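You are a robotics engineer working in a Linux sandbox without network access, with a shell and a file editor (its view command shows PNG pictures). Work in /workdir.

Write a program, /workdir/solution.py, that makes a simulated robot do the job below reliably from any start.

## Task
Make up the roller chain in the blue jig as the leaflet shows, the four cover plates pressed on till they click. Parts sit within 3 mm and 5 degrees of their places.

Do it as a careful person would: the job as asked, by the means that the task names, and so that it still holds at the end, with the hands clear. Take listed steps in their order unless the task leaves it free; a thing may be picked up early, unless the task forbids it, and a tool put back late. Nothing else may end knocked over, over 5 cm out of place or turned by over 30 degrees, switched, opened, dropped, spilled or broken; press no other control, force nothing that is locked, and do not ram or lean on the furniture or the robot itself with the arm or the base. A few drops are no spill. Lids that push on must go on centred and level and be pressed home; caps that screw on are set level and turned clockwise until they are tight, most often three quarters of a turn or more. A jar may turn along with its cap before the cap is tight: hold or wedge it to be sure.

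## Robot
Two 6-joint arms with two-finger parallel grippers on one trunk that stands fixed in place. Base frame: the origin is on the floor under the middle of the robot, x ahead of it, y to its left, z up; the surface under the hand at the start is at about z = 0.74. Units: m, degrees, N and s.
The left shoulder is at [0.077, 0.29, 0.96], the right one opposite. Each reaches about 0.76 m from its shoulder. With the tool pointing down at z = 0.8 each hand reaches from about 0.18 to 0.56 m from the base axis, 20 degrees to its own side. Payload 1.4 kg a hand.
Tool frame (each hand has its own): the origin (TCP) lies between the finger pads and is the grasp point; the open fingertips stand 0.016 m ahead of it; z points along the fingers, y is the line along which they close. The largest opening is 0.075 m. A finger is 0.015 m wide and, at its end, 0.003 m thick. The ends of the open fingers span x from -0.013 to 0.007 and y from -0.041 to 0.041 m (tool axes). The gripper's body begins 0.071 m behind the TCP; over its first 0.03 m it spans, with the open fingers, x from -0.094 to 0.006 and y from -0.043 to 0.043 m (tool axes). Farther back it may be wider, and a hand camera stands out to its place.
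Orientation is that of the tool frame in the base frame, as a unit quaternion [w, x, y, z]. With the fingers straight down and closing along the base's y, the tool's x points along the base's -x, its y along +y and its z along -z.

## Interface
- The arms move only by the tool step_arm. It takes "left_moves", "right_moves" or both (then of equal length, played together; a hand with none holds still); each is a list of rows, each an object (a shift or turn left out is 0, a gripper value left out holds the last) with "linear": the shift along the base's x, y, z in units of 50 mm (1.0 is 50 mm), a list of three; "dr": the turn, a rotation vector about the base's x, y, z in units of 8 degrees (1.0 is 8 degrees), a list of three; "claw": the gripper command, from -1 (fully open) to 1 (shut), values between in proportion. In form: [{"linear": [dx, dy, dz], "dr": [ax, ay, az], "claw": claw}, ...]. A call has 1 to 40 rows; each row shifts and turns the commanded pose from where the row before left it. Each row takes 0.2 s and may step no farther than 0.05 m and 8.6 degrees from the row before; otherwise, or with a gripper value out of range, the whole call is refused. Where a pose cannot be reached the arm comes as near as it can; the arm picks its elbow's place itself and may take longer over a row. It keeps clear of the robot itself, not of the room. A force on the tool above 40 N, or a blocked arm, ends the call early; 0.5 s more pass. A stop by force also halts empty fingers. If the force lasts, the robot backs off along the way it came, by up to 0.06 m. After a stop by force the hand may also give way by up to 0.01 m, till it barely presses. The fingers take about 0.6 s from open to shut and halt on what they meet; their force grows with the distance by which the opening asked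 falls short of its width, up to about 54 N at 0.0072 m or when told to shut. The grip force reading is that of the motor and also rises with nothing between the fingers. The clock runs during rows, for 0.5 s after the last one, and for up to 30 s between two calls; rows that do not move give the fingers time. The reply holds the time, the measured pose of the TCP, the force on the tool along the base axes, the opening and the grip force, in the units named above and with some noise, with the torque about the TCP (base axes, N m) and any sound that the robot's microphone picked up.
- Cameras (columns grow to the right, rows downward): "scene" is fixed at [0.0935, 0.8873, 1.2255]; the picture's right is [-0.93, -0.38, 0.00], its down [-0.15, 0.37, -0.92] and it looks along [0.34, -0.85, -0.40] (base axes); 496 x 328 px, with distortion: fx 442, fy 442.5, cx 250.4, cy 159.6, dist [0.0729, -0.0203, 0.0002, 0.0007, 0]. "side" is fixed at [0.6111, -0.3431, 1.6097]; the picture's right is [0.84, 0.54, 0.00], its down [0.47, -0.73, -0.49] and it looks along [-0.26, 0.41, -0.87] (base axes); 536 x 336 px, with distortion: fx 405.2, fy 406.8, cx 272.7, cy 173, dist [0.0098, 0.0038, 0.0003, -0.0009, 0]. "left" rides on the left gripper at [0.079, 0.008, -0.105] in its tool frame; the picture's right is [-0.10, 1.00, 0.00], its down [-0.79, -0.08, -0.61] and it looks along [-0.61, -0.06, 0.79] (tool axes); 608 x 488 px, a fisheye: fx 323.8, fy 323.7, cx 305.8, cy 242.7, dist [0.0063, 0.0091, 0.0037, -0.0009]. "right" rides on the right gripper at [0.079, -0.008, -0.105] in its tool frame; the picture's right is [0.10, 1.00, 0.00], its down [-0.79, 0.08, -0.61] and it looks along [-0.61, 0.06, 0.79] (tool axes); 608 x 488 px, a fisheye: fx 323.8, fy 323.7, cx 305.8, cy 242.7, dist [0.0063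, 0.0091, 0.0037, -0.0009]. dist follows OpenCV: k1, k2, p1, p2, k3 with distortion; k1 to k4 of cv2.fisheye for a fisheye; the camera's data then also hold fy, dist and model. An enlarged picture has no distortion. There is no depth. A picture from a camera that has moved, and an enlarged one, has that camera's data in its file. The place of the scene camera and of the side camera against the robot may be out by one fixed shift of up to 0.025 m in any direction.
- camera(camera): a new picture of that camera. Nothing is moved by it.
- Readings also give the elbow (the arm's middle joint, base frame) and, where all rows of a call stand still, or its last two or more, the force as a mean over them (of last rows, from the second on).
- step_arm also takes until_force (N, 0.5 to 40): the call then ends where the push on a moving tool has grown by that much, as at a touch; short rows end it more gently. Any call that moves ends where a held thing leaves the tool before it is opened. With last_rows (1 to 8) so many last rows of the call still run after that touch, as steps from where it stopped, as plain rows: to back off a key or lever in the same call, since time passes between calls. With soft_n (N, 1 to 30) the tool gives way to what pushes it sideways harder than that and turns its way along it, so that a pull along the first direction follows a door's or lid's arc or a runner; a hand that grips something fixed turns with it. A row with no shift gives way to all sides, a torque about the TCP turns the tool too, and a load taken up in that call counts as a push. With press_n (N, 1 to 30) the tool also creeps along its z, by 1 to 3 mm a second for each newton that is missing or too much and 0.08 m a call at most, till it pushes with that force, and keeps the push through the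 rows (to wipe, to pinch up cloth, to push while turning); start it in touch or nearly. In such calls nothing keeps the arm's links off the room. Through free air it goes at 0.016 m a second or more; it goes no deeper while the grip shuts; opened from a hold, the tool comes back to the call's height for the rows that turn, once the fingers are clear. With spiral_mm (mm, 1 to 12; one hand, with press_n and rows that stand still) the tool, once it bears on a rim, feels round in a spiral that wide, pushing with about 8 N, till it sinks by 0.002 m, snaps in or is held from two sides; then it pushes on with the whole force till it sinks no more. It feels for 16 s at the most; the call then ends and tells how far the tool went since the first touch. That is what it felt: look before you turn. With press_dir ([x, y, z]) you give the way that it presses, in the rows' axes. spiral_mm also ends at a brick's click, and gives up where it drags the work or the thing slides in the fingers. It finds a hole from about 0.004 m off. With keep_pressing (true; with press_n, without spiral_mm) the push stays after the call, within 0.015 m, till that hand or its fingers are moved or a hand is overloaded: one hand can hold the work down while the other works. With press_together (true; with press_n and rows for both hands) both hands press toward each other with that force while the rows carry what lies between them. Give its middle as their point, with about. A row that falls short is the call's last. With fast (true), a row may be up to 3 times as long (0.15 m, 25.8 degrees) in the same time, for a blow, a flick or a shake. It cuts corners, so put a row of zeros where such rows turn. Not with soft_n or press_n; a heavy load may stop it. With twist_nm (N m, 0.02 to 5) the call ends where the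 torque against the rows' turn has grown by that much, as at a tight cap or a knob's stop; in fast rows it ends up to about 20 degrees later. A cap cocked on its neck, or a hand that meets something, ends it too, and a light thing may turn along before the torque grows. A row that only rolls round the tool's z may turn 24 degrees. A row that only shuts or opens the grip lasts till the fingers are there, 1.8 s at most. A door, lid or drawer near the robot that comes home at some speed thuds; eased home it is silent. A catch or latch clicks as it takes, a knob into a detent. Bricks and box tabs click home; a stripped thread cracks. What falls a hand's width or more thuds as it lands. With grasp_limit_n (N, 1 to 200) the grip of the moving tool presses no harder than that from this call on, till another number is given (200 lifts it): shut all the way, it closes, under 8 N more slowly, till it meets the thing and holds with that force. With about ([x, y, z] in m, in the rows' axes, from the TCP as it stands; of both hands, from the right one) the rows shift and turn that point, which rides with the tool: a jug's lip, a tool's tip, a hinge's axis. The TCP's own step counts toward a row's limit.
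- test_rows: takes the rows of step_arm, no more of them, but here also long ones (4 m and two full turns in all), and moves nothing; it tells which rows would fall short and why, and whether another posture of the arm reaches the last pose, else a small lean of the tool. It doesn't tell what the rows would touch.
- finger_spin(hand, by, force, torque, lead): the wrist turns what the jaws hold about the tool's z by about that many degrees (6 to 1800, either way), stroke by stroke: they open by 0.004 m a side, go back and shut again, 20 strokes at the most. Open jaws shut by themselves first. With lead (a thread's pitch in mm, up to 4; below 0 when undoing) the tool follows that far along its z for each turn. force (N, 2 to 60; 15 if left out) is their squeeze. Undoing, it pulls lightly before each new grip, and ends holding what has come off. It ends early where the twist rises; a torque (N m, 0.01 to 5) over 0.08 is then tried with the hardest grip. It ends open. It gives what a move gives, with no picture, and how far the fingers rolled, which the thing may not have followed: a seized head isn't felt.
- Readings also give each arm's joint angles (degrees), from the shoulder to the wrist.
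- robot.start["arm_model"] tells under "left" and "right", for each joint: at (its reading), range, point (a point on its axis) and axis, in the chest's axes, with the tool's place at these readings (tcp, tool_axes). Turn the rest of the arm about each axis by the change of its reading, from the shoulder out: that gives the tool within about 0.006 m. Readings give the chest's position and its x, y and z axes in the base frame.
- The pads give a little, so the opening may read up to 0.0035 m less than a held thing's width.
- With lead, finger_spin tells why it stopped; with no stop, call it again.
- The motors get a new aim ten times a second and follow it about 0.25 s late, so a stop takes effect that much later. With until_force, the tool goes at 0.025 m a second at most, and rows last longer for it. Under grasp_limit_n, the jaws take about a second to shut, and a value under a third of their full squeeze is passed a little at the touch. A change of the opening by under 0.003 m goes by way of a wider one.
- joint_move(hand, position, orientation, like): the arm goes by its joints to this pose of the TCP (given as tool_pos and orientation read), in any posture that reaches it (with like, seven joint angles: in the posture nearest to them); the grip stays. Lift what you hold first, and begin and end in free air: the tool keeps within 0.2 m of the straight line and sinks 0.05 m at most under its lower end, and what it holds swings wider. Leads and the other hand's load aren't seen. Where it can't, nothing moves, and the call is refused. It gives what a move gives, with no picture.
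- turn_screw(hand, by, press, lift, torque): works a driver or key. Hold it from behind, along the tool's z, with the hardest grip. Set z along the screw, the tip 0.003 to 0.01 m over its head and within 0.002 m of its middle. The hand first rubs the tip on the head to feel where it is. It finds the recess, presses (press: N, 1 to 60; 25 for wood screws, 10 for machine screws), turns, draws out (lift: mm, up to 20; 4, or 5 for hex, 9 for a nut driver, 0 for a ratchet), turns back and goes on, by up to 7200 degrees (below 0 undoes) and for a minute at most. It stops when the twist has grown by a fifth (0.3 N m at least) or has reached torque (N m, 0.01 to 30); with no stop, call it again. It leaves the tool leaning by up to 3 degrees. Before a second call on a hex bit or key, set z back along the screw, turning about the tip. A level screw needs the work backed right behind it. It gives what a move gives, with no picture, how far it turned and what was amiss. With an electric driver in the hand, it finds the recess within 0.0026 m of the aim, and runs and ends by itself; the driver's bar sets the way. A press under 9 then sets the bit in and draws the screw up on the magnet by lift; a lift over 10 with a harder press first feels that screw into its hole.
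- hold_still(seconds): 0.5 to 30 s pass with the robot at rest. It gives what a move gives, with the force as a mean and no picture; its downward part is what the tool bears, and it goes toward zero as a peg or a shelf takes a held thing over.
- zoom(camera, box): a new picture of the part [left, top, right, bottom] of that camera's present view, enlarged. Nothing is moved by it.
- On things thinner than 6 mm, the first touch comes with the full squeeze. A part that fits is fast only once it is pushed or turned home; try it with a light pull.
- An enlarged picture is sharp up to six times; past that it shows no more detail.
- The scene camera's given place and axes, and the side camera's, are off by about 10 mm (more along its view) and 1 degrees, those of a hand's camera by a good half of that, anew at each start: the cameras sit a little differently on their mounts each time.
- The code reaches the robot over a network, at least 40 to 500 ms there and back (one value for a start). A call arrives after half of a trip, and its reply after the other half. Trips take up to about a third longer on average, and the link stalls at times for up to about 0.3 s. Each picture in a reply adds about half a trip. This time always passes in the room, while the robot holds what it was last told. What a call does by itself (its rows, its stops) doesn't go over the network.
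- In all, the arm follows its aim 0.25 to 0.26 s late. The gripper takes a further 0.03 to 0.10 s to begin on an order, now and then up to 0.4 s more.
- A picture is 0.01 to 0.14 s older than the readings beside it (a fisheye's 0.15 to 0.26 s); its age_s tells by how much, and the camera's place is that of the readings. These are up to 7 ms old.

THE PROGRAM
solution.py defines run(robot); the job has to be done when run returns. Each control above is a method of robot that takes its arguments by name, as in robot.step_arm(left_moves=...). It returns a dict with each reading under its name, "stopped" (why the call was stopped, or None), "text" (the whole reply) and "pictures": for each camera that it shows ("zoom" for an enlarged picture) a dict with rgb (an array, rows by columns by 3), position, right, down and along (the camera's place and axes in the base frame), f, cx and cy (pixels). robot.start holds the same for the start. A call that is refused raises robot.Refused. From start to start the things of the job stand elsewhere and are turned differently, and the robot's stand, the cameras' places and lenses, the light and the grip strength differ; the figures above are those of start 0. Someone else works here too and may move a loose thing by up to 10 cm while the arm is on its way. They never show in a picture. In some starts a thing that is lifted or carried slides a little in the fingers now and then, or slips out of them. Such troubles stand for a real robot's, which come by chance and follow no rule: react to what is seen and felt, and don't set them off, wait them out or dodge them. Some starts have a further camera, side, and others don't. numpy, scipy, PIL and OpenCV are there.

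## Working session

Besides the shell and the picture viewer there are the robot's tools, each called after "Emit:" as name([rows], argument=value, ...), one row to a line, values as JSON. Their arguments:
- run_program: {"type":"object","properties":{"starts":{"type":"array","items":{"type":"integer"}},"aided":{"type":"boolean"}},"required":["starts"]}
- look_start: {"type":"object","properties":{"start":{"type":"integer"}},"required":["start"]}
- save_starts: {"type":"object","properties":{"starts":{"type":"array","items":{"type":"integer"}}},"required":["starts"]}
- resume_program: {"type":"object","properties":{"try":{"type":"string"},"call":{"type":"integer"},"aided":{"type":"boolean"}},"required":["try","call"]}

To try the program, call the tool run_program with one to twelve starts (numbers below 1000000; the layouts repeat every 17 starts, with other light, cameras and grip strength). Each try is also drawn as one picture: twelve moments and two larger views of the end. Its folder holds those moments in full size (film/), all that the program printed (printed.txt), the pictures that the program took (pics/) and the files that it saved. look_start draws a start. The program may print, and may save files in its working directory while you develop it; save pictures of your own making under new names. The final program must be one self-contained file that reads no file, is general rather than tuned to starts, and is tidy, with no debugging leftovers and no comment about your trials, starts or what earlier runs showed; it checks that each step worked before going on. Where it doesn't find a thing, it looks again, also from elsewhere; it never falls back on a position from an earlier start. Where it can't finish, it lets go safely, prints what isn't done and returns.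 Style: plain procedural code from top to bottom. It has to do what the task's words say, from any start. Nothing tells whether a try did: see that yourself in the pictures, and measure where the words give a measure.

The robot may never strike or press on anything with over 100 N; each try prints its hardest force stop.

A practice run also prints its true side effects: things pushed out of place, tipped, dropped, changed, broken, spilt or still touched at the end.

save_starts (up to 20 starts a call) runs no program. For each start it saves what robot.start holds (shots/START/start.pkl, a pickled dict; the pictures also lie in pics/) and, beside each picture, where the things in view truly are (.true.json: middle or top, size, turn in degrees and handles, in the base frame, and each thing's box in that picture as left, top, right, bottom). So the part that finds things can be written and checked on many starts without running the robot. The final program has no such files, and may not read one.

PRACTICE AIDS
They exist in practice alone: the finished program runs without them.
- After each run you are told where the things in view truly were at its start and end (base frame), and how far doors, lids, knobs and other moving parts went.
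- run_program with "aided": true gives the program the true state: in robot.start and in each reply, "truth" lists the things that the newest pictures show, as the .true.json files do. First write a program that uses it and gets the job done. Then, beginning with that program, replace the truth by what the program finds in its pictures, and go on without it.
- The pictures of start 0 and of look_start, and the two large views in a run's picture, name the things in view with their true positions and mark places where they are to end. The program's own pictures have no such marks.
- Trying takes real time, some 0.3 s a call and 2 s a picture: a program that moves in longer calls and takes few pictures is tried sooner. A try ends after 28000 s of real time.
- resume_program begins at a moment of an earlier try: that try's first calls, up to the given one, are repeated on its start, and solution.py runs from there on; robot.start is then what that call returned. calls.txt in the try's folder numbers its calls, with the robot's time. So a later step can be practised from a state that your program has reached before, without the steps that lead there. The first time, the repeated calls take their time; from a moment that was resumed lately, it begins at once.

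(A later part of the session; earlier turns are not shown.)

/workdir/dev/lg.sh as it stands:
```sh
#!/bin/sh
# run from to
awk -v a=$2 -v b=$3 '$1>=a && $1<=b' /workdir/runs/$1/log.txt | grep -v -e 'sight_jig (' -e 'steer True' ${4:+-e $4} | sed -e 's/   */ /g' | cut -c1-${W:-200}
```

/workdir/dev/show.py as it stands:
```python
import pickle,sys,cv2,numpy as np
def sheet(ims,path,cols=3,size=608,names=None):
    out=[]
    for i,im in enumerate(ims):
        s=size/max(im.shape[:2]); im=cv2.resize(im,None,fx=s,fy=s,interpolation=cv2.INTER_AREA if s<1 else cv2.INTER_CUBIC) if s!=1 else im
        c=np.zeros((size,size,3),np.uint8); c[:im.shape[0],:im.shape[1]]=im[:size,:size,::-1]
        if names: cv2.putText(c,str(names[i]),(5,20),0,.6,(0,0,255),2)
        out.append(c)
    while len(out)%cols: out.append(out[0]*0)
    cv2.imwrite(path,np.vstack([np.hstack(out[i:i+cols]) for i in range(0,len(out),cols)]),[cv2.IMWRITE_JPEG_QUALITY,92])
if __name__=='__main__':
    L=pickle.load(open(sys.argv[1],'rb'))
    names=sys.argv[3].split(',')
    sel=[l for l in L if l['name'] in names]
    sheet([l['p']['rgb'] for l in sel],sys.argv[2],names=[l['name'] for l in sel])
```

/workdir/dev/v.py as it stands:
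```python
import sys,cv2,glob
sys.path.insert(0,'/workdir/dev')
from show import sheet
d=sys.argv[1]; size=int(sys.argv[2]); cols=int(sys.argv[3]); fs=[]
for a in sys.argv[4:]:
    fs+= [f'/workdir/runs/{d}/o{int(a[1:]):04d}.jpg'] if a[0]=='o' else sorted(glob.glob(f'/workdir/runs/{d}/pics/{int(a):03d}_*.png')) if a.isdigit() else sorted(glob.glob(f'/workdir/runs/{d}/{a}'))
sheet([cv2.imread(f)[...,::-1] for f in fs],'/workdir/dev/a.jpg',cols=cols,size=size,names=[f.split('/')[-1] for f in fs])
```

Emit:
run_program(starts=[0,1,2,3,4,6,7,9,12,14,15,16])

```text
start 0: the program ran to its end; ended at 533 s after 374 calls; force stops 0; side effects: none; picture: runs/018_start0/film.png
truly, at the start (base frame, m): pin link middle [0.571, 0.271, 0.76], turned -156.0 degrees; pin link middle [0.356, 0.375, 0.76], turned -24.0 degrees; pin link middle [0.605, 0.411, 0.76], turned -31.0 degrees; pin link middle [0.354, 0.152, 0.76], turned 24.0 degrees; roller link middle [0.37, 0.26, 0.754], turned 175.0 degrees; roller link middle [0.537, 0.171, 0.754], turned 125.0 degrees; roller link middle [0.306, -0.047, 0.754], turned 116.0 degrees; roller link middle [0.363, 0.049, 0.754], turned -6.0 degrees; roller link middle [0.558, 0.083, 0.754], turned -116.0 degrees; cover plate middle [0.373, -0.175, 0.757], turned -77.0 degrees; cover plate middle [0.43, -0.163, 0.757], turned -82.0 degrees; cover plate middle [0.487, -0.152, 0.757], turned -78.0 degrees; cover plate middle [0.544, -0.14, 0.757], turned -76.0 degrees; cover plate rest middle [0.459, -0.157, 0.747], turned 11.0 degrees; small thread die middle [0.39, 0.46, 0.745], turned -102.0 degrees; leaflet middle [0.679, -0.019, 0.887], turned -91.0 degrees
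truly, at the end (base frame, m): pin link middle [0.479, 0.027, 0.77], turned -95.0 degrees; pin link middle [0.485, 0.155, 0.767], turned -90.0 degrees; pin link middle [0.479, -0.037, 0.771], turned -80.0 degrees; pin link middle [0.485, 0.091, 0.769], turned 87.0 degrees; roller link middle [0.482, 0.059, 0.768], turned -94.0 degrees; roller link middle [0.485, 0.123, 0.766], turned 89.0 degrees; roller link middle [0.484, -0.069, 0.771], turned 99.0 degrees; roller link middle [0.485, 0.187, 0.765], turned 91.0 degrees; roller link middle [0.477, -0.005, 0.769], turned -93.0 degrees; cover plate middle [0.479, -0.037, 0.786], turned -80.0 degrees; cover plate middle [0.48, 0.027, 0.785], turned -96.0 degrees; cover plate middle [0.486, 0.155, 0.782], turned -90.0 degrees; cover plate middle [0.485, 0.091, 0.784], turned -93.0 degrees; small thread die middle [0.39, 0.46, 0.745], turned -102.0 degrees; large thread die middle [0.415, 0.535, 0.747], turned -91.0 degrees; largest thread die middle [0.485, 0.455, 0.749], turned -80.0 degrees
calls 374 sim 532.6 real 1232 cpu 47

start 1: the program ran to its end; ended at 1171 s after 1000 calls; force stops 3, the hardest at 40 N; side effects: none; picture: runs/018_start1/film.png
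truly, at the start (base frame, m): pin link middle [0.373, 0.152, 0.76], turned -64.0 degrees; pin link middle [0.613, 0.427, 0.76], turned 1.0 degrees; pin link middle [0.391, 0.304, 0.76], turned -131.0 degrees; pin link middle [0.506, 0.361, 0.76], turned -85.0 degrees; roller link middle [0.605, 0.058, 0.754], turned 17.0 degrees; roller link middle [0.415, -0.129, 0.754], turned 67.0 degrees; roller link middle [0.605, -0.044, 0.754], turned 171.0 degrees; roller link middle [0.587, 0.212, 0.754], turned 119.0 degrees; roller link middle [0.442, 0.017, 0.754], turned 72.0 degrees; cover plate middle [0.4, -0.208, 0.757], turned -85.0 degrees; cover plate middle [0.458, -0.205, 0.757], turned -90.0 degrees; cover plate middle [0.516, -0.202, 0.757], turned -86.0 degrees; cover plate middle [0.574, -0.199, 0.757], turned -84.0 degrees; cover plate rest middle [0.487, -0.204, 0.747], turned 3.0 degrees; small thread die middle [0.44, 0.46, 0.745], turned -102.0 degrees; leaflet middle [0.724, 0.06, 0.887], turned -90.0 degrees
truly, at the end (base frame, m): pin link middle [0.371, 0.16, 0.76], turned -64.0 degrees; pin link middle [0.613, 0.427, 0.76], turned 1.0 degrees; pin link middle [0.433, 0.226, 0.76], turned -136.0 degrees; pin link middle [0.535, -0.035, 0.767], turned -89.0 degrees; roller link middle [0.605, 0.058, 0.754], turned 17.0 degrees; roller link middle [0.415, -0.129, 0.754], turned 67.0 degrees; roller link middle [0.605, -0.044, 0.754], turned 171.0 degrees; roller link middle [0.587, 0.212, 0.754], turned 119.0 degrees; roller link middle [0.442, 0.017, 0.754], turned 72.0 degrees; cover plate middle [0.4, -0.208, 0.757], turned -85.0 degrees; cover plate middle [0.458, -0.205, 0.757], turned -90.0 degrees; cover plate middle [0.516, -0.202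, 0.757], turned -86.0 degrees; cover plate middle [0.574, -0.199, 0.757], turned -84.0 degrees; small thread die middle [0.44, 0.46, 0.745], turned -102.0 degrees; large thread die middle [0.465, 0.535, 0.747], turned -91.0 degrees; largest thread die middle [0.535, 0.455, 0.749], turned -80.0 degrees
Not done: no pin link at -32 mm from the middle of the jig.
Not done: no pin link at 32 mm from the middle of the jig.
Not done: no pin link at 96 mm from the middle of the jig.
Not done: no roller link at -64 mm from the middle of the jig.
Not done: no roller link at 0 mm from the middle of the jig.
Not done: no roller link at 64 mm from the middle of the jig.
Not done: no roller link at -128 mm from the middle of the jig.
Not done: no roller link at 128 mm from the middle of the jig.
Not done: no cover plate at -96 mm from the middle of the jig.
Not done: no cover plate at -32 mm from the middle of the jig.
Not done: no cover plate at 32 mm from the middle of the jig.
Not done: no cover plate at 96 mm from the middle of the jig.
calls 1000 sim 1170.9 real 1825 cpu 50

start 2: the program ran to its end; ended at 639 s after 466 calls; force stops 0; side effects: none; picture: runs/018_start2/film.png
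truly, at the start (base frame, m): pin link middle [0.461, 0.048, 0.76], turned 100.0 degrees; pin link middle [0.384, 0.357, 0.76], turned 55.0 degrees; pin link middle [0.628, 0.318, 0.76], turned 173.0 degrees; pin link middle [0.526, 0.279, 0.76], turned -65.0 degrees; roller link middle [0.534, 0.367, 0.754], turned -90.0 degrees; roller link middle [0.596, 0.149, 0.754], turned -81.0 degrees; roller link middle [0.431, -0.029, 0.754], turned 17.0 degrees; roller link middle [0.449, 0.265, 0.754], turned 104.0 degrees; roller link middle [0.597, -0.031, 0.754], turned 159.0 degrees; cover plate middle [0.427, -0.179, 0.757], turned -77.0 degrees; cover plate middle [0.484, -0.168, 0.757], turned -82.0 degrees; cover plate middle [0.541, -0.157, 0.757], turned -78.0 degrees; cover plate middle [0.598, -0.147, 0.757], turned -76.0 degrees; cover plate rest middle [0.512, -0.163, 0.747], turned 11.0 degrees; small thread die middle [0.44, 0.46, 0.745], turned -102.0 degrees; largest thread die middle [0.535, 0.455, 0.749], turned -80.0 degrees
truly, at the end (base frame, m): pin link middle [0.51, 0.094, 0.76], turned 89.0 degrees; pin link middle [0.51, 0.03, 0.76], turned 89.0 degrees; pin link middle [0.509, -0.035, 0.76], turned -90.0 degrees; pin link middle [0.511, 0.157, 0.76], turned -90.0 degrees; roller link middle [0.512, 0.189, 0.763], turned -89.0 degrees; roller link middle [0.512, 0.062, 0.76], turned -91.0 degrees; roller link middle [0.511, -0.066, 0.763], turned -91.0 degrees; roller link middle [0.512, 0.126, 0.76], turned 89.0 degrees; roller link middle [0.511, -0.002, 0.76], turned 90.0 degrees; cover plate middle [0.476, -0.03, 0.742], turned -98.0 degrees; cover plate middle [0.495, 0.03, 0.759], turned -91.0 degrees; cover plate middle [0.496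, 0.157, 0.759], turned 90.0 degrees; cover plate middle [0.496, 0.094, 0.759], turned -91.0 degrees; small thread die middle [0.44, 0.46, 0.745], turned -102.0 degrees; large thread die middle [0.465, 0.535, 0.747], turned -91.0 degrees; largest thread die middle [0.535, 0.455, 0.749], turned -80.0 degrees
Not done: the cover plate at -32 mm from the middle is not pressed home.
Not done: the cover plate at -96 mm from the middle is not pressed home.
Not done: no cover plate at -96 mm from the middle of the jig.
Not done: no cover plate at -32 mm from the middle of the jig.
calls 466 sim 639.3 real 1463 cpu 60

start 3: the program ran to its end; ended at 696 s after 438 calls; force stops 0; side effects: none; picture: runs/018_start3/film.png
truly, at the start (base frame, m): pin link middle [0.398, 0.246, 0.76], turned 26.0 degrees; pin link middle [0.621, 0.087, 0.76], turned 101.0 degrees; pin link middle [0.438, 0.362, 0.76], turned -95.0 degrees; pin link middle [0.579, 0.34, 0.76], turned 27.0 degrees; roller link middle [0.485, 0.113, 0.754], turned 80.0 degrees; roller link middle [0.463, 0.025, 0.754], turned 135.0 degrees; roller link middle [0.541, 0.262, 0.754], turned 163.0 degrees; roller link middle [0.388, -0.136, 0.754], turned 11.0 degrees; roller link middle [0.358, 0.011, 0.754], turned -146.0 degrees; cover plate middle [0.369, -0.222, 0.757], turned -91.0 degrees; cover plate middle [0.426, -0.225, 0.757], turned -96.0 degrees; cover plate middle [0.484, -0.229, 0.757], turned -92.0 degrees; cover plate middle [0.542, -0.232, 0.757], turned -90.0 degrees; cover plate rest middle [0.455, -0.227, 0.747], turned -3.0 degrees; small thread die middle [0.44, 0.46, 0.745], turned -102.0 degrees; largest thread die middle [0.535, 0.455, 0.749], turned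 -80.0 degrees
truly, at the end (base frame, m): pin link middle [0.511, 0.091, 0.76], turned 90.0 degrees; pin link middle [0.51, -0.037, 0.76], turned 89.0 degrees; pin link middle [0.511, 0.155, 0.759], turned -90.0 degrees; pin link middle [0.51, 0.027, 0.76], turned 89.0 degrees; roller link middle [0.512, 0.059, 0.76], turned 89.0 degrees; roller link middle [0.512, 0.186, 0.763], turned 91.0 degrees; roller link middle [0.512, 0.123, 0.76], turned 90.0 degrees; roller link middle [0.511, -0.005, 0.76], turned -90.0 degrees; roller link middle [0.511, -0.069, 0.763], turned 88.0 degrees; cover plate middle [0.492, -0.037, 0.758], turned -90.0 degrees; cover plate middle [0.495, 0.027, 0.759], turned -91.0 degrees; cover plate middle [0.496, 0.091, 0.759], turned -90.0 degrees; cover plate middle [0.496, 0.155, 0.759], turned 90.0 degrees; small thread die middle [0.44, 0.46, 0.745], turned -102.0 degrees; large thread die middle [0.465, 0.535, 0.747], turned -91.0 degrees; cover plate rest middle [0.455, -0.227, 0.747], turned -3.0 degrees
A roller link slipped out of the left hand.
Not done: the cover plate at -32 mm from the middle is not pressed home.
Not done: the cover plate at -96 mm from the middle is not pressed home.
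Not done: no cover plate at -96 mm from the middle of the jig.
Not done: no cover plate at -32 mm from the middle of the jig.
calls 438 sim 695.8 real 1424 cpu 60

start 4: the program ran to its end; ended at 787 s after 446 calls; force stops 0; side effects: none; picture: runs/018_start4/film.png
truly, at the start (base frame, m): pin link middle [0.461, 0.328, 0.76], turned 92.0 degrees; pin link middle [0.556, 0.207, 0.76], turned 112.0 degrees; pin link middle [0.558, 0.029, 0.76], turned -149.0 degrees; pin link middle [0.66, 0.254, 0.76], turned 0.0 degrees; roller link middle [0.602, 0.325, 0.754], turned -60.0 degrees; roller link middle [0.415, 0.203, 0.754], turned -28.0 degrees; roller link middle [0.343, 0.019, 0.754], turned 25.0 degrees; roller link middle [0.391, 0.089, 0.754], turned -85.0 degrees; roller link middle [0.423, -0.108, 0.754], turned -158.0 degrees; cover plate middle [0.417, -0.258, 0.757], turned -91.0 degrees; cover plate middle [0.475, -0.262, 0.757], turned -96.0 degrees; cover plate middle [0.533, -0.265, 0.757], turned -92.0 degrees; cover plate middle [0.591, -0.268, 0.757], turned -90.0 degrees; large thread die middle [0.415, 0.485, 0.747], turned -91.0 degrees; small thread die middle [0.39, 0.41, 0.745], turned -102.0 degrees; largest thread die middle [0.485, 0.405, 0.749], turned -80.0 degrees
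truly, at the end (base frame, m): pin link middle [0.511, -0.007, 0.77], turned 89.0 degrees; pin link middle [0.487, 0.049, 0.77], turned 111.0 degrees; pin link middle [0.508, -0.062, 0.77], turned -45.0 degrees; pin link middle [0.505, -0.103, 0.77], turned 174.0 degrees; roller link middle [0.504, -0.037, 0.768], turned -116.0 degrees; roller link middle [0.502, 0.022, 0.768], turned -55.0 degrees; roller link middle [0.52, -0.089, 0.768], turned -90.0 degrees; roller link middle [0.478, 0.079, 0.768], turned -77.0 degrees; roller link middle [0.487, -0.117, 0.768], turned 82.0 degrees; cover plate middle [0.429, -0.112, 0.742], turned -82.0 degrees; cover plate middle [0.45, -0.051, 0.749], turned -90.0 degrees; cover plate middle [0.514, 0.048, 0.752], turned -68.0 degrees; cover plate middle [0.487, 0.049, 0.785], turned -69.0 degrees; small thread die middle [0.39, 0.41, 0.745], turned -102.0 degrees; large thread die middle [0.415, 0.485, 0.747], turned -91.0 degrees; largest thread die middle [0.485, 0.405, 0.749], turned -80.0 degrees
Not done: the cover plate at -32 mm from the middle is not pressed home.
Not done: the cover plate at -96 mm from the middle is not pressed home.
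Not done: no cover plate at -96 mm from the middle of the jig.
Not done: no cover plate at -32 mm from the middle of the jig.
calls 446 sim 786.3 real 1619 cpu 52

start 6: the program ran to its end; ended at 635 s after 461 calls; force stops 0; side effects: none; picture: runs/018_start6/film.png
truly, at the start (base frame, m): pin link middle [0.664, 0.078, 0.76], turned -95.0 degrees; pin link middle [0.463, 0.375, 0.76], turned -70.0 degrees; pin link middle [0.518, 0.115, 0.76], turned -153.0 degrees; pin link middle [0.395, 0.269, 0.76], turned -94.0 degrees; roller link middle [0.545, 0.255, 0.754], turned 171.0 degrees; roller link middle [0.463, 0.212, 0.754], turned -69.0 degrees; roller link middle [0.436, 0.039, 0.754], turned 158.0 degrees; roller link middle [0.687, -0.204, 0.754], turned 177.0 degrees; roller link middle [0.503, -0.074, 0.754], turned 139.0 degrees; cover plate middle [0.427, -0.215, 0.757], turned -83.0 degrees; cover plate middle [0.485, -0.21, 0.757], turned -88.0 degrees; cover plate middle [0.543, -0.205, 0.757], turned -84.0 degrees; cover plate middle [0.6, -0.2, 0.757], turned -82.0 degrees; cover plate rest middle [0.514, -0.207, 0.747], turned 5.0 degrees; small thread die middle [0.49, 0.46, 0.745], turned -102.0 degrees
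truly, at the end (base frame, m): pin link middle [0.559, -0.037, 0.76], turned -90.0 degrees; pin link middle [0.56, 0.027, 0.76], turned -91.0 degrees; pin link middle [0.56, 0.091, 0.76], turned -90.0 degrees; pin link middle [0.56, 0.155, 0.759], turned -90.0 degrees; roller link middle [0.562, 0.123, 0.76], turned 90.0 degrees; roller link middle [0.562, 0.059, 0.76], turned -90.0 degrees; roller link middle [0.561, -0.068, 0.763], turned 89.0 degrees; roller link middle [0.562, 0.186, 0.763], turned -90.0 degrees; roller link middle [0.561, -0.005, 0.76], turned 90.0 degrees; cover plate middle [0.519, -0.033, 0.742], turned -102.0 degrees; cover plate middle [0.529, 0.022, 0.744], turned -88.0 degrees; cover plate middle [0.546, 0.155, 0.759], turned 90.0 degrees; cover plate middle [0.546, 0.091, 0.759], turned 90.0 degrees; small thread die middle [0.49, 0.46, 0.745], turned -102.0 degrees; large thread die middle [0.515, 0.535, 0.747], turned -91.0 degrees; cover plate rest middle [0.514, -0.207, 0.747], turned 5.0 degrees
Not done: the cover plate at 32 mm from the middle is not pressed home.
Not done: the cover plate at -30 mm from the middle is not pressed home.
Not done: the cover plate at -96 mm from the middle is not pressed home.
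Not done: no cover plate at -96 mm from the middle of the jig.
Not done: no cover plate at -32 mm from the middle of the jig.
Not done: no cover plate at 32 mm from the middle of the jig.
calls 461 sim 634.6 real 1255 cpu 67

start 7: the program ran to its end; ended at 671 s after 363 calls; force stops 0; side effects: none; picture: runs/018_start7/film.png
truly, at the start (base frame, m): pin link middle [0.536, 0.126, 0.76], turned 107.0 degrees; pin link middle [0.613, 0.089, 0.76], turned -133.0 degrees; pin link middle [0.399, 0.245, 0.76], turned -169.0 degrees; pin link middle [0.381, -0.129, 0.76], turned -61.0 degrees; roller link middle [0.704, 0.227, 0.754], turned -151.0 degrees; roller link middle [0.614, -0.088, 0.754], turned 58.0 degrees; roller link middle [0.391, 0.088, 0.754], turned 18.0 degrees; roller link middle [0.356, -0.384, 0.754], turned -109.0 degrees; roller link middle [0.383, -0.218, 0.754], turned 96.0 degrees; cover plate middle [0.444, -0.359, 0.757], turned -83.0 degrees; cover plate middle [0.501, -0.354, 0.757], turned -88.0 degrees; cover plate middle [0.559, -0.35, 0.757], turned -84.0 degrees; cover plate middle [0.617, -0.345, 0.757], turned -82.0 degrees; large thread die middle [0.465, 0.385, 0.747], turned -91.0 degrees; small thread die middle [0.44, 0.31, 0.745], turned -102.0 degrees; largest thread die middle [0.535, 0.305, 0.749], turned -80.0 degrees
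truly, at the end (base frame, m): pin link middle [0.535, -0.185, 0.767], turned 90.0 degrees; pin link middle [0.535, 0.005, 0.767], turned -89.0 degrees; pin link middle [0.536, -0.058, 0.767], turned -90.0 degrees; pin link middle [0.535, -0.121, 0.767], turned -90.0 degrees; roller link middle [0.599, 0.163, 0.753], turned -127.0 degrees; roller link middle [0.536, -0.027, 0.765], turned 90.0 degrees; roller link middle [0.535, -0.09, 0.765], turned -92.0 degrees; roller link middle [0.535, -0.153, 0.765], turned -89.0 degrees; roller link middle [0.535, -0.217, 0.765], turned 89.0 degrees; cover plate middle [0.444, -0.359, 0.757], turned -83.0 degrees; cover plate middle [0.501, -0.354, 0.757], turned -88.0 degrees; cover plate middle [0.559, -0.35, 0.757], turned -84.0 degrees; cover plate middle [0.617, -0.345, 0.757], turned -82.0 degrees; small thread die middle [0.44, 0.31, 0.745], turned -102.0 degrees; large thread die middle [0.465, 0.385, 0.747], turned -91.0 degrees; cover plate rest middle [0.53, -0.352, 0.747], turned 5.0 degrees
A roller link slipped out of the right hand.
A roller link slipped out of the left hand.
Not done: no roller link at 128 mm from the middle of the jig.
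Not done: no cover plate at -96 mm from the middle of the jig.
Not done: no cover plate at -32 mm from the middle of the jig.
Not done: no cover plate at 32 mm from the middle of the jig.
Not done: no cover plate at 96 mm from the middle of the jig.
calls 363 sim 670.9 real 1166 cpu 99

start 9: the program ran to its end; ended at 1075 s after 710 calls; force stops 0; side effects: none; picture: runs/018_start9/film.png
truly, at the start (base frame, m): pin link middle [0.359, 0.265, 0.76], turned 3.0 degrees; pin link middle [0.571, 0.236, 0.76], turned -170.0 degrees; pin link middle [0.331, 0.362, 0.76], turned 99.0 degrees; pin link middle [0.537, 0.064, 0.76], turned -110.0 degrees; roller link middle [0.608, 0.333, 0.754], turned -164.0 degrees; roller link middle [0.319, -0.017, 0.754], turned -104.0 degrees; roller link middle [0.405, 0.172, 0.754], turned 60.0 degrees; roller link middle [0.575, -0.087, 0.754], turned -101.0 degrees; roller link middle [0.656, -0.269, 0.754], turned -103.0 degrees; cover plate middle [0.357, -0.245, 0.757], turned -79.0 degrees; cover plate middle [0.414, -0.236, 0.757], turned -84.0 degrees; cover plate middle [0.471, -0.227, 0.757], turned -80.0 degrees; cover plate middle [0.528, -0.218, 0.757], turned -78.0 degrees; cover plate rest middle [0.443, -0.231, 0.747], turned 9.0 degrees; small thread die middle [0.39, 0.41, 0.745], turned -102.0 degrees; leaflet middle [0.679, 0.0, 0.887], turned -90.0 degrees
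truly, at the end (base frame, m): pin link middle [0.485, 0.106, 0.767], turned 90.0 degrees; pin link middle [0.485, -0.022, 0.767], turned -90.0 degrees; pin link middle [0.485, 0.042, 0.767], turned 91.0 degrees; pin link middle [0.485, -0.085, 0.767], turned -91.0 degrees; roller link middle [0.485, -0.053, 0.765], turned -89.0 degrees; roller link middle [0.485, 0.074, 0.765], turned -91.0 degrees; roller link middle [0.486, 0.137, 0.765], turned 91.0 degrees; roller link middle [0.486, 0.01, 0.765], turned -89.0 degrees; roller link middle [0.424, -0.098, 0.753], turned 7.0 degrees; cover plate middle [0.357, -0.245, 0.757], turned -79.0 degrees; cover plate middle [0.414, -0.236, 0.757], turned -84.0 degrees; cover plate middle [0.471, -0.227, 0.757], turned -80.0 degrees; small thread die middle [0.39, 0.41, 0.745], turned -102.0 degrees; large thread die middle [0.415, 0.485, 0.747], turned -91.0 degrees; largest thread die middle [0.485, 0.405, 0.749], turned -80.0 degrees; cover plate rest middle [0.443, -0.231, 0.747], turned 9.0 degrees
A roller link slipped out of the right hand.
A roller link slipped out of the right hand.
Not done: no roller link at -128 mm from the middle of the jig.
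Not done: no cover plate at -96 mm from the middle of the jig.
Not done: no cover plate at -32 mm from the middle of the jig.
Not done: no cover plate at 32 mm from the middle of the jig.
Not done: no cover plate at 96 mm from the middle of the jig.
calls 710 sim 1074.5 real 1755 cpu 132

start 12: the program ran to its end; ended at 629 s after 438 calls; force stops 0; side effects: chain pins0 is still touched; chain pins0 does not stay where it was left; chain cover3 does not stay where it was left; chain rollers0 does not stay where it was left; chain rollers3 does not stay where it was left; picture: runs/018_start12/film.png
truly, at the start (base frame, m): pin link middle [0.462, 0.041, 0.76], turned 48.0 degrees; pin link middle [0.735, 0.186, 0.76], turned 151.0 degrees; pin link middle [0.365, -0.032, 0.76], turned 129.0 degrees; pin link middle [0.541, 0.193, 0.76], turned -175.0 degrees; roller link middle [0.422, 0.152, 0.754], turned 58.0 degrees; roller link middle [0.456, -0.088, 0.754], turned 65.0 degrees; roller link middle [0.364, -0.168, 0.754], turned 139.0 degrees; roller link middle [0.595, 0.084, 0.754], turned -72.0 degrees; roller link middle [0.598, -0.124, 0.754], turned 98.0 degrees; cover plate middle [0.379, -0.243, 0.757], turned -108.0 degrees; cover plate middle [0.433, -0.263, 0.757], turned -113.0 degrees; cover plate middle [0.488, -0.283, 0.757], turned -109.0 degrees; cover plate middle [0.542, -0.304, 0.757], turned -107.0 degrees; cover plate rest middle [0.461, -0.273, 0.747], turned -20.0 degrees; small thread die middle [0.44, 0.36, 0.745], turned -102.0 degrees; largest thread die middle [0.535, 0.355, 0.749], turned -80.0 degrees
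truly, at the end (base frame, m): pin link middle [0.253, 0.394, 0.883], turned 89.0 degrees; pin link middle [0.536, -0.071, 0.767], turned 90.0 degrees; pin link middle [0.535, -0.135, 0.767], turned 90.0 degrees; pin link middle [0.535, -0.008, 0.767], turned -91.0 degrees; roller link middle [0.26, 0.424, 0.878], turned 62.0 degrees; roller link middle [0.535, -0.167, 0.765], turned 89.0 degrees; roller link middle [0.535, -0.103, 0.765], turned 90.0 degrees; roller link middle [0.263, 0.366, 0.879], turned -49.0 degrees; roller link middle [0.535, -0.04, 0.765], turned 91.0 degrees; cover plate middle [0.535, -0.135, 0.781], turned -89.0 degrees; cover plate middle [0.535, -0.071, 0.781], turned -90.0 degrees; cover plate middle [0.561, -0.031, 0.752], turned -92.0 degrees; cover plate middle [0.257, 0.395, 0.897], turned -90.0 degrees; small thread die middle [0.44, 0.36, 0.745], turned -102.0 degrees; large thread die middle [0.465, 0.435, 0.747], turned -91.0 degrees; cover plate rest middle [0.461, -0.273, 0.747], turned -20.0 degrees
A pin link slipped out of the left hand.
Not done: the cover plate at 32 mm from the middle is not pressed home.
Not done: no cover plate at 32 mm from the middle of the jig.
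calls 438 sim 628.9 real 1477 cpu 60

start 14: the program ran to its end; ended at 679 s after 491 calls; force stops 0; side effects: none; picture: runs/018_start14/film.png
truly, at the start (base frame, m): pin link middle [0.41, 0.256, 0.76], turned -104.0 degrees; pin link middle [0.326, 0.192, 0.76], turned -160.0 degrees; pin link middle [0.339, -0.153, 0.76], turned 171.0 degrees; pin link middle [0.542, 0.122, 0.76], turned -85.0 degrees; roller link middle [0.396, -0.06, 0.754], turned -89.0 degrees; roller link middle [0.563, -0.191, 0.754], turned 98.0 degrees; roller link middle [0.559, -0.002, 0.754], turned 175.0 degrees; roller link middle [0.549, -0.087, 0.754], turned -44.0 degrees; roller link middle [0.423, -0.214, 0.754], turned -105.0 degrees; cover plate middle [0.38, -0.316, 0.757], turned -91.0 degrees; cover plate middle [0.438, -0.319, 0.757], turned -96.0 degrees; cover plate middle [0.495, -0.322, 0.757], turned -92.0 degrees; cover plate middle [0.553, -0.325, 0.757], turned -90.0 degrees; small thread die middle [0.39, 0.36, 0.745], turned -102.0 degrees; largest thread die middle [0.485, 0.355, 0.749], turned -80.0 degrees; cover plate rest middle [0.467, -0.321, 0.747], turned -3.0 degrees
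truly, at the end (base frame, m): pin link middle [0.421, 0.027, 0.753], turned -63.0 degrees; pin link middle [0.524, -0.073, 0.756], turned 92.0 degrees; pin link middle [0.525, -0.137, 0.757], turned 91.0 degrees; pin link middle [0.477, -0.058, 0.77], turned -114.0 degrees; roller link middle [0.466, -0.088, 0.768], turned -106.0 degrees; roller link middle [0.525, -0.169, 0.758], turned 91.0 degrees; roller link middle [0.408, 0.055, 0.753], turned 118.0 degrees; roller link middle [0.436, 0.0, 0.758], turned -64.0 degrees; roller link middle [0.523, -0.105, 0.758], turned -89.0 degrees; cover plate middle [0.585, -0.077, 0.742], turned 131.0 degrees; cover plate middle [0.548, -0.138, 0.742], turned -96.0 degrees; cover plate middle [0.463, -0.022, 0.763], turned -88.0 degrees; cover plate middle [0.408, 0.02, 0.753], turned -63.0 degrees; small thread die middle [0.39, 0.36, 0.745], turned -102.0 degrees; large thread die middle [0.415, 0.435, 0.747], turned -91.0 degrees; largest thread die middle [0.485, 0.355, 0.749], turned -80.0 degrees
A cover plate slipped out of the right hand.
Not done: the cover plate at 32 mm from the middle is not pressed home.
Not done: the cover plate at -32 mm from the middle is not pressed home.
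Not done: the cover plate at -96 mm from the middle is not pressed home.
Not done: no cover plate at -96 mm from the middle of the jig.
Not done: no cover plate at -32 mm from the middle of the jig.
Not done: no cover plate at 32 mm from the middle of the jig.
calls 491 sim 678.9 real 1475 cpu 57

start 15: the program ran to its end; ended at 639 s after 419 calls; force stops 0; side effects: none; picture: runs/018_start15/film.png
truly, at the start (base frame, m): pin link middle [0.547, 0.231, 0.76], turned 124.0 degrees; pin link middle [0.318, 0.336, 0.76], turned -171.0 degrees; pin link middle [0.421, 0.192, 0.76], turned -131.0 degrees; pin link middle [0.621, 0.231, 0.76], turned -21.0 degrees; roller link middle [0.309, -0.111, 0.754], turned 73.0 degrees; roller link middle [0.338, 0.053, 0.754], turned -71.0 degrees; roller link middle [0.546, 0.02, 0.754], turned -79.0 degrees; roller link middle [0.404, 0.024, 0.754], turned -128.0 degrees; roller link middle [0.548, -0.096, 0.754], turned -42.0 degrees; cover plate middle [0.375, -0.257, 0.757], turned -90.0 degrees; cover plate middle [0.433, -0.259, 0.757], turned -95.0 degrees; cover plate middle [0.491, -0.261, 0.757], turned -91.0 degrees; cover plate middle [0.549, -0.263, 0.757], turned -89.0 degrees; cover plate rest middle [0.462, -0.26, 0.747], turned -2.0 degrees; small thread die middle [0.39, 0.41, 0.745], turned -102.0 degrees; largest thread die middle [0.485, 0.405, 0.749], turned -80.0 degrees
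truly, at the end (base frame, m): pin link middle [0.439, 0.046, 0.758], turned 79.0 degrees; pin link middle [0.448, 0.108, 0.758], turned -98.0 degrees; pin link middle [0.419, -0.057, 0.764], turned -130.0 degrees; pin link middle [0.438, -0.083, 0.766], turned -97.0 degrees; roller link middle [0.445, 0.077, 0.758], turned 81.0 degrees; roller link middle [0.425, -0.068, 0.763], turned 2.0 degrees; roller link middle [0.43, 0.015, 0.757], turned -103.0 degrees; roller link middle [0.453, 0.139, 0.762], turned -93.0 degrees; roller link middle [0.421, -0.1, 0.76], turned -178.0 degrees; cover plate middle [0.428, -0.114, 0.742], turned -135.0 degrees; cover plate middle [0.405, -0.029, 0.742], turned -39.0 degrees; cover plate middle [0.365, 0.058, 0.742], turned -92.0 degrees; cover plate middle [0.435, 0.11, 0.752], turned -98.0 degrees; small thread die middle [0.39, 0.41, 0.745], turned -102.0 degrees; large thread die middle [0.415, 0.485, 0.747], turned -91.0 degrees; largest thread die middle [0.485, 0.405, 0.749], turned -80.0 degrees
Not done: the cover plate at -32 mm from the middle is not pressed home.
Not done: the cover plate at -96 mm from the middle is not pressed home.
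Not done: no cover plate at -96 mm from the middle of the jig.
Not done: no cover plate at -32 mm from the middle of the jig.
calls 419 sim 638.6 real 1365 cpu 56

start 16: the program ran to its end; ended at 614 s after 416 calls; force stops 0; side effects: none; picture: runs/018_start16/film.png
truly, at the start (base frame, m): pin link middle [0.334, 0.211, 0.76], turned 110.0 degrees; pin link middle [0.55, 0.072, 0.76], turned -132.0 degrees; pin link middle [0.571, 0.355, 0.76], turned -131.0 degrees; pin link middle [0.56, -0.084, 0.76], turned -43.0 degrees; roller link middle [0.44, 0.091, 0.754], turned -94.0 degrees; roller link middle [0.548, 0.158, 0.754], turned 99.0 degrees; roller link middle [0.423, 0.198, 0.754], turned -52.0 degrees; roller link middle [0.384, 0.003, 0.754], turned 136.0 degrees; roller link middle [0.362, -0.146, 0.754], turned -81.0 degrees; cover plate middle [0.433, -0.234, 0.757], turned -78.0 degrees; cover plate middle [0.49, -0.224, 0.757], turned -83.0 degrees; cover plate middle [0.548, -0.214, 0.757], turned -79.0 degrees; cover plate middle [0.605, -0.204, 0.757], turned -77.0 degrees; cover plate rest middle [0.519, -0.219, 0.747], turned 10.0 degrees; small thread die middle [0.39, 0.41, 0.745], turned -102.0 degrees; leaflet middle [0.677, 0.055, 0.887], turned -89.0 degrees
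truly, at the end (base frame, m): pin link middle [0.485, 0.105, 0.767], turned 90.0 degrees; pin link middle [0.485, -0.023, 0.769], turned -92.0 degrees; pin link middle [0.486, 0.041, 0.767], turned -90.0 degrees; pin link middle [0.482, -0.087, 0.77], turned -94.0 degrees; roller link middle [0.485, 0.137, 0.765], turned -90.0 degrees; roller link middle [0.486, 0.009, 0.766], turned 89.0 degrees; roller link middle [0.485, 0.073, 0.765], turned -89.0 degrees; roller link middle [0.484, -0.119, 0.768], turned 101.0 degrees; roller link middle [0.483, -0.055, 0.768], turned -92.0 degrees; cover plate middle [0.482, -0.087, 0.784], turned -95.0 degrees; cover plate middle [0.485, -0.022, 0.783], turned -92.0 degrees; cover plate middle [0.486, 0.042, 0.782], turned -90.0 degrees; cover plate middle [0.485, 0.105, 0.781], turned -91.0 degrees; small thread die middle [0.39, 0.41, 0.745], turned -102.0 degrees; large thread die middle [0.415, 0.485, 0.747], turned -91.0 degrees; largest thread die middle [0.485, 0.405, 0.749], turned -80.0 degrees
calls 416 sim 614.4 real 1346 cpu 48
```

```bash
cd /workdir; python3 dev/sm.py 018; grep -n "press left\|press right" runs/018_start3/log.txt | head -3; n=$(grep -m1 "press left\|press right" runs/018_start3/log.txt | awk '{print $1}'); dev/lg.sh 018_start3 $n $((n+30))
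```

```text
018_start0  S pL10:1 pL10:1 pL20:1 pL35:1 rL10:5 rL10:1 rL20:1 rR10:1 rL10:1 cR10:1 cR20:1 cR35:1 cR45:1 P+39.2 P+39.0 P-39.1 P-39.2 P+38.7 || calls 374 sim 532.6 real 1232 cpu 47
018_start1  S pL10[PUT-FAIL12@118]>dn pL10[PUT-FAIL12@238]>dn pL10[PUT-FAIL12@353]>dn pL20[STOP@482][UNSEATED@484][UNSEATED@485][PUT-FAIL12@485] pR30:2 pL20[PUT-FAIL12@639][STOP@640]>dn pL20[PUT-FAIL12@764][STOP@765]>dn pL30[PUT-FAIL12@865]>dn pL30[TAKE-FAIL@878] pL10[TAKE-FAIL@880] pL10[PUT-FAIL12@988]>dn ||  mm from the middle of the jig. | Not done: no cover plate at 32 mm from the middle of the jig. | Not done: no cover plate at 96 mm from the middle of the jig. | calls 1000 sim 1170.9 real 1825 cpu 50
018_start12  S pR10:1 pL20:1 pL30:2 pL52x[SLIP@89][DOWN-FAIL@92] pL35x>dn pR20:1 rR15:1 rR25:1 rL35:9 rR10:1 rL20:1 cR15:1 cR20:1 cR25:1 cR40:3 P+38.5 P-[UNSEATED@402] P-[UNSEATED@411] P-[UNSEATED@420] P+38.6 P+38.9 || Not done: the cover plate at 32 mm from the middle is not pressed home. | Not done: no cover plate at 32 mm from the middle of the jig. | calls 438 sim 628.9 real 1477 cpu 60
018_start14  S pR10:1 pL10:2 pL20:3 pR30:1 rR10:1 rR10:1 rR20:1 rR15:1 rR40:2 cR10[SLIP@259][PUT-FAIL0@259] cR10:1 cR15:1 cR10[TAKE-FAIL@320] cR25:2 cR20:3 P+40.0 P-39.4 P-[UNSEATED@412] P-[UNSEATED@420] P-[UNSEATED@430] P-[UNSEATED@442] P-[UNSEATED@454] P-[UNSEATED@464] P-[UNSEATED@471] P-[UNSEATED@481] P-[UNSEATED@490] || 6 mm from the middle of the jig. | Not done: no cover plate at -32 mm from the middle of the jig. | Not done: no cover plate at 32 mm from the middle of the jig. | calls 491 sim 678.9 real 1475 cpu 57
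018_start15  S pL10:1 pL15:1 pL25:2 pL25x>dn pR25:1 rR10:1 rL10:1 rR30:1 rL10:1 rR15:1 cR10:1 cR15:1 cR25:1 cR40:1 P+38.5 P-38.6 P-38.4 P-[UNSEATED@367] P-[UNSEATED@377] P-[UNSEATED@386] P-[UNSEATED@399] P-[UNSEATED@408] P-[UNSEATED@418] || the middle is not pressed home. | Not done: no cover plate at -96 mm from the middle of the jig. | Not done: no cover plate at -32 mm from the middle of the jig. | calls 419 sim 638.6 real 1365 cpu 56
018_start16  S pL10:1 pL20:4 pL25:1 pR25:3 rL10:1 rR15:1 rL20:1 rR10:1 rL10:1 cR10:1 cR20:1 cR30:1 cR45:1 P+38.5 P-38.4 P-38.7 P+38.4 P-38.9 P-39.1 || calls 416 sim 614.4 real 1346 cpu 48
018_start2  S pL10:1 pL15:1 pL20:1 pL25x>dn pL35:1 rL15:1 rL25:1 rR40:2 rL10:1 rR20:1 cR25:1 cR35:1 cR45:1 cR15>dn cL10:2 P+38.8 P-38.6 P-38.1 P-38.2 P-[UNSEATED@429] P-[UNSEATED@438] P-[UNSEATED@446] P-[UNSEATED@454] P-[UNSEATED@465] || the middle is not pressed home. | Not done: no cover plate at -96 mm from the middle of the jig. | Not done: no cover plate at -32 mm from the middle of the jig. | calls 466 sim 639.3 real 1463 cpu 60
018_start3  S pL10:1 pL15:1 pL25:1 pL35:1 rL15:1 rL20:1 rL30[TAKE-FAIL@157] rL30[SLIP@167][PUT-FAIL0@167] rR30:1 rL10:1 rR20:1 cR25:1 cR35:1 cR45:1 cR15>dn cL15:2 P+38.8 P-38.6 P-38.4 P-[UNSEATED@393] P-[UNSEATED@402] P-[UNSEATED@411] P-[UNSEATED@420] P-[UNSEATED@428] P-[UNSEATED@437] || the middle is not pressed home. | Not done: no cover plate at -96 mm from the middle of the jig. | Not done: no cover plate at -32 mm from the middle of the jig. | calls 438 sim 695.8 real 1424 cpu 60
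018_start4  S pL10:1 pL15:1 pL25:2 pL45x>dn pR20:1 rL10:1 rR10:1 rL30:6 rL10:1 rR10:1 cR10:1 cR15:1 cR25:1 cR40:1 P+39.0 P-38.2 P-38.1 P-[UNSEATED@384] P-[UNSEATED@396] P-[UNSEATED@408][STOP@417] P-[UNSEATED@421] P-[UNSEATED@433] P-[UNSEATED@445] || the middle is not pressed home. | Not done: no cover plate at -96 mm from the middle of the jig. | Not done: no cover plate at -32 mm from the middle of the jig. | calls 446 sim 786.3 real 1619 cpu 52
018_start6  S pL20:1 pL25:2 pL35:2 pL45:2 rL25:1 rL30:1 rR45x>dn rR40:1 rL20:1 rR30:1 cR35:1 cR45:1 cR10>dn cL20:2 cR20>dn cL25:2 P+38.8 P+[UNSEATED@389] P-[UNSEATED@398] P-[UNSEATED@408] P-[UNSEATED@417] P-[UNSEATED@425] P-[UNSEATED@434] P-[UNSEATED@444] P-[UNSEATED@452] P-[UNSEATED@460] || 6 mm from the middle of the jig. | Not done: no cover plate at -32 mm from the middle of the jig. | Not done: no cover plate at 32 mm from the middle of the jig. | calls 461 sim 634.6 real 1255 cpu 67
018_start7  S pR15:1 pL30:4 pL45:1 pR45:4 rR15:1 rR20[SLIP@174][PUT-FAIL0@174] rR20:3 rR45:1 rR10:1 rL45x>dn rL25[SLIP@285][PUT-FAIL0@285] S rL25[TAKE-FAIL@295] S S || 32 mm from the middle of the jig. | Not done: no cover plate at 32 mm from the middle of the jig. | Not done: no cover plate at 96 mm from the middle of the jig. | calls 363 sim 670.9 real 1166 cpu 99
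018_start9  S pL10[STOP@119][PUT-FAIL12@126]>dn pL10[STOP@234][PUT-FAIL12@252]>dn pL20[PUT-FAIL12@301]>dn pL20:7 pL20:1 pL20:1 pL35:1 rL10:1 rR25:1 rL40:5 rL10:1 rR45x[SLIP@559][DOWN-FAIL@562] rR35x>dn rR10[SLIP@605][PUT-FAIL0@605] S S S ||  mm from the middle of the jig. | Not done: no cover plate at 32 mm from the middle of the jig. | Not done: no cover plate at 96 mm from the middle of the jig. | calls 710 sim 1074.5 real 1755 cpu 132
307: 350  527.2  press left 16.0
316: 361  551.0  press left 16.0
326: 370  570.5  press left 24.0
 350 527.2 <check_seated True (-0.4 96.2 39.7|0.3 0.3 0.1) 0.63 0.87
 350 527.2 <put_in True
 350 527.2 press left 16.0
 358 540.4 !! {'press_n': 16.0, 'press_dir': [0, 0, -1]} None ['heard: snap'] F [4.0, -0.7, 14.0] w 0.0001
 360 551.0 <press True
 360 551.0 check_seated 
 361 551.0 <refit True (-0.1 96.0 38.8|0.2 0.6 -0.1) 0.86 0.86
 361 551.0 <check_seated True (-0.1 96.0 38.8|0.2 0.6 -0.1) 
 361 551.0 press left 16.0
 364 556.0 !! {} None ['heard: snap'] F [0.7, -1.3, 0.3] w 0.0
 367 562.0 !! {'press_n': 16.0, 'press_dir': [0, 0, -1]} None [] F [1.4, -2.1, 16.0] w 0.0
 369 570.5 <press False
 369 570.5 check_seated 
 370 570.5 <refit True (0.2 31.8 38.6|-0.0 0.8 -179.9) 0.88 0.88
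 370 570.5 <check_seated True (0.2 31.8 38.6|-0.0 0.8 -179.9) 
 370 570.5 press left 24.0
 378 583.9 !! {'press_n': 24.0, 'press_dir': [0, 0, -1]} None [] F [-2.5, 0.6, 19.8] w 0.0003
 380 592.4 <press False
 380 592.4 check_seated 
```

View /workdir/runs/018_start3/film.png

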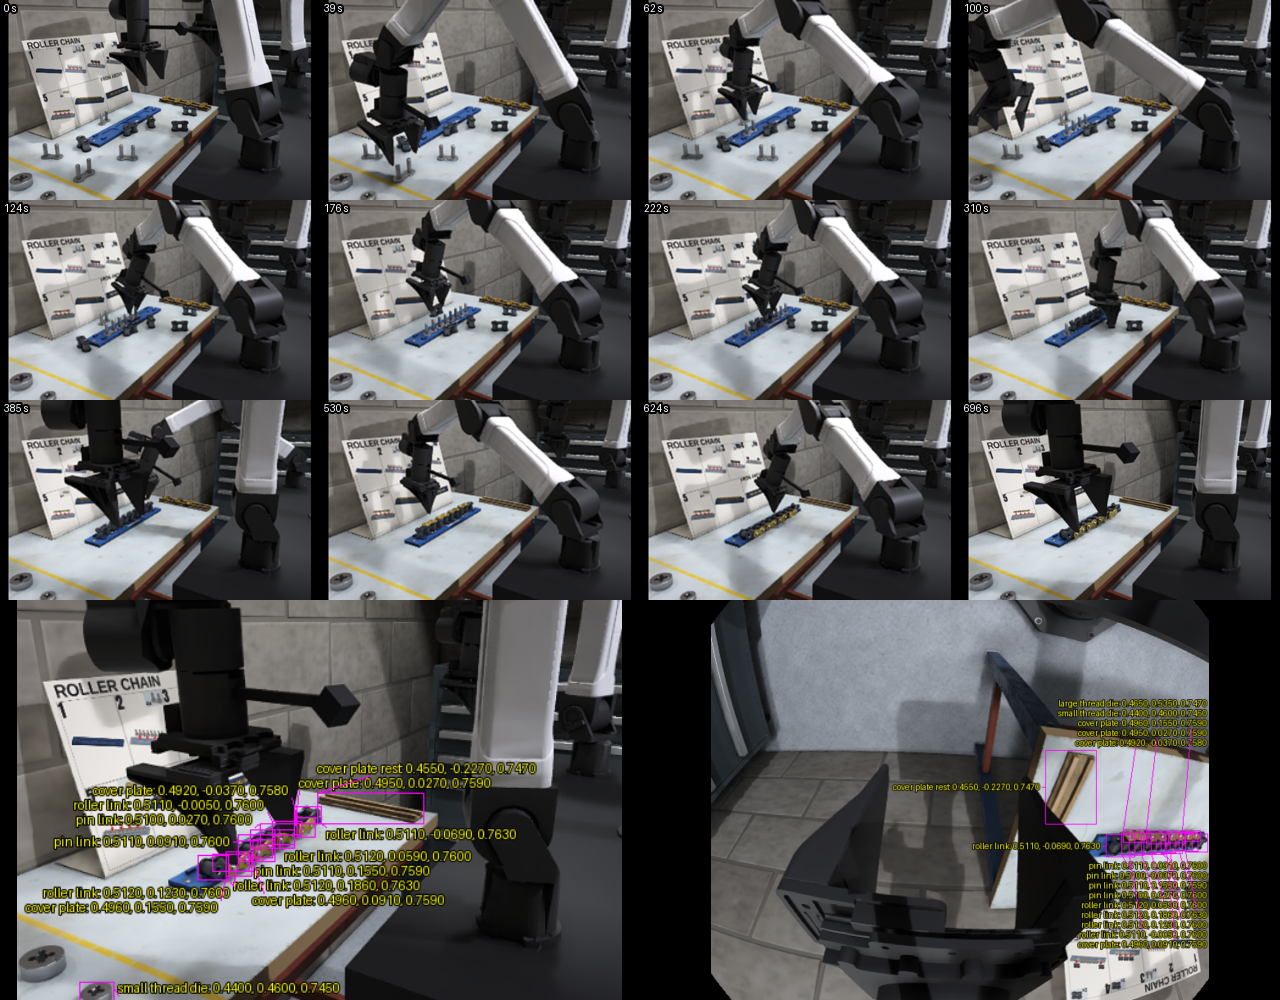

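```bash
cd /workdir; sed -n '380,396p' runs/018_start3/calls.txt | cut -c1-260; awk '$1>=380 && $1<=402' runs/018_start3/log.txt | cut -c1-170; python3 dev/v.py 018_start3 330 4 o370 o372 o381 o383 o393 o395 o402 o404
```

```text
380 592.4 s step_arm
381 592.7 s zoom
382 595.6 s step_arm
383 595.9 s zoom
384 597.5 s step_arm
385 598.7 s step_arm
386 599.9 s step_arm
387 601.1 s step_arm
388 602.3 s step_arm
389 603.5 s step_arm
390 607.1 s step_arm
391 608.9 s step_arm
392 610.9 s step_arm
393 611.2 s zoom
394 614.0 s step_arm
395 614.3 s zoom
396 616.1 s step_arm
 380  592.4  <press False
 380  592.4  check_seated 
 381  592.4    <sight_jig (-0.8 -0.9 -1.1|0.2 0.4 0.3) 0.98 0.54 0.54
 381  592.4    <refit True (0.7 31.7 38.4|-0.2 0.5 179.8) 0.87 0.87
 381  592.4  <check_seated True (0.7 31.7 38.4|-0.2 0.5 179.8) 
 381  592.4  press left 16.0
 382  595.6    !! {} None ['heard: snap'] F [1.8, -1.9, 3.5] w 0.0
 383  595.6    <sight_jig (-0.4 0.7 -0.2|0.2 0.2 0.1) 0.92 0.58 0.58
 389  603.5    <steer False miss [ 0.4 -0.9  4.2 -0.2 -0.3 -0.0]
 390  607.1    !! {'press_n': 16.0, 'press_dir': [0, 0, -1]} None [] F [-1.7, 1.9, 5.0] w 0.0
 392  610.9  <press False
 392  610.9  check_seated 
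 393  610.9    <sight_jig None 0.21 0.17 0.15
 393  610.9    <refit False (0.4 -32.0 39.8|-0.2 0.0 -0.9) 0.05 0.05 0.14 0.11
 393  610.9  <check_seated False (0.4 -32.0 39.8|-0.2 0.0 -0.9) 
 393  610.9  press left 24.0
 395  614.0    <sight_jig None 0.04 0.15 0.15
 398  618.5    <steer True miss [ 0.4 -0.1  2.4  0.1  0.1 -0.1]
 399  622.1    !! {'press_n': 24.0, 'press_dir': [0, 0, -1]} None [] F [-9.1, 5.4, 9.6] w 0.0
 401  626.1  <press False
 401  626.1  check_seated 
 402  626.1    <sight_jig None 0.23 0.17 0.17
 402  626.1    <refit False (0.4 -32.0 39.8|-0.2 0.0 -0.9) 0.12 0.06 0.15 0.15
 402  626.1  <check_seated False (0.4 -32.0 39.8|-0.2 0.0 -0.9) 
 402  626.1  press left 30.0[ WARN:0@0.014] global loadsave.cpp:275 findDecoder imread_('/workdir/runs/018_start3/o0395.jpg'): can't open/read file: check file path/integrity
Traceback (most recent call last):
  File "/workdir/dev/v.py", line 7, in <module>
    sheet([cv2.imread(f)[...,::-1] for f in fs],'/workdir/dev/a.jpg',cols=cols,size=size,names=[f.split('/')[-1] for f in fs])
           ~~~~~~~~~~~~~^^^^^^^^^^
TypeError: 'NoneType' object is not subscriptable
```

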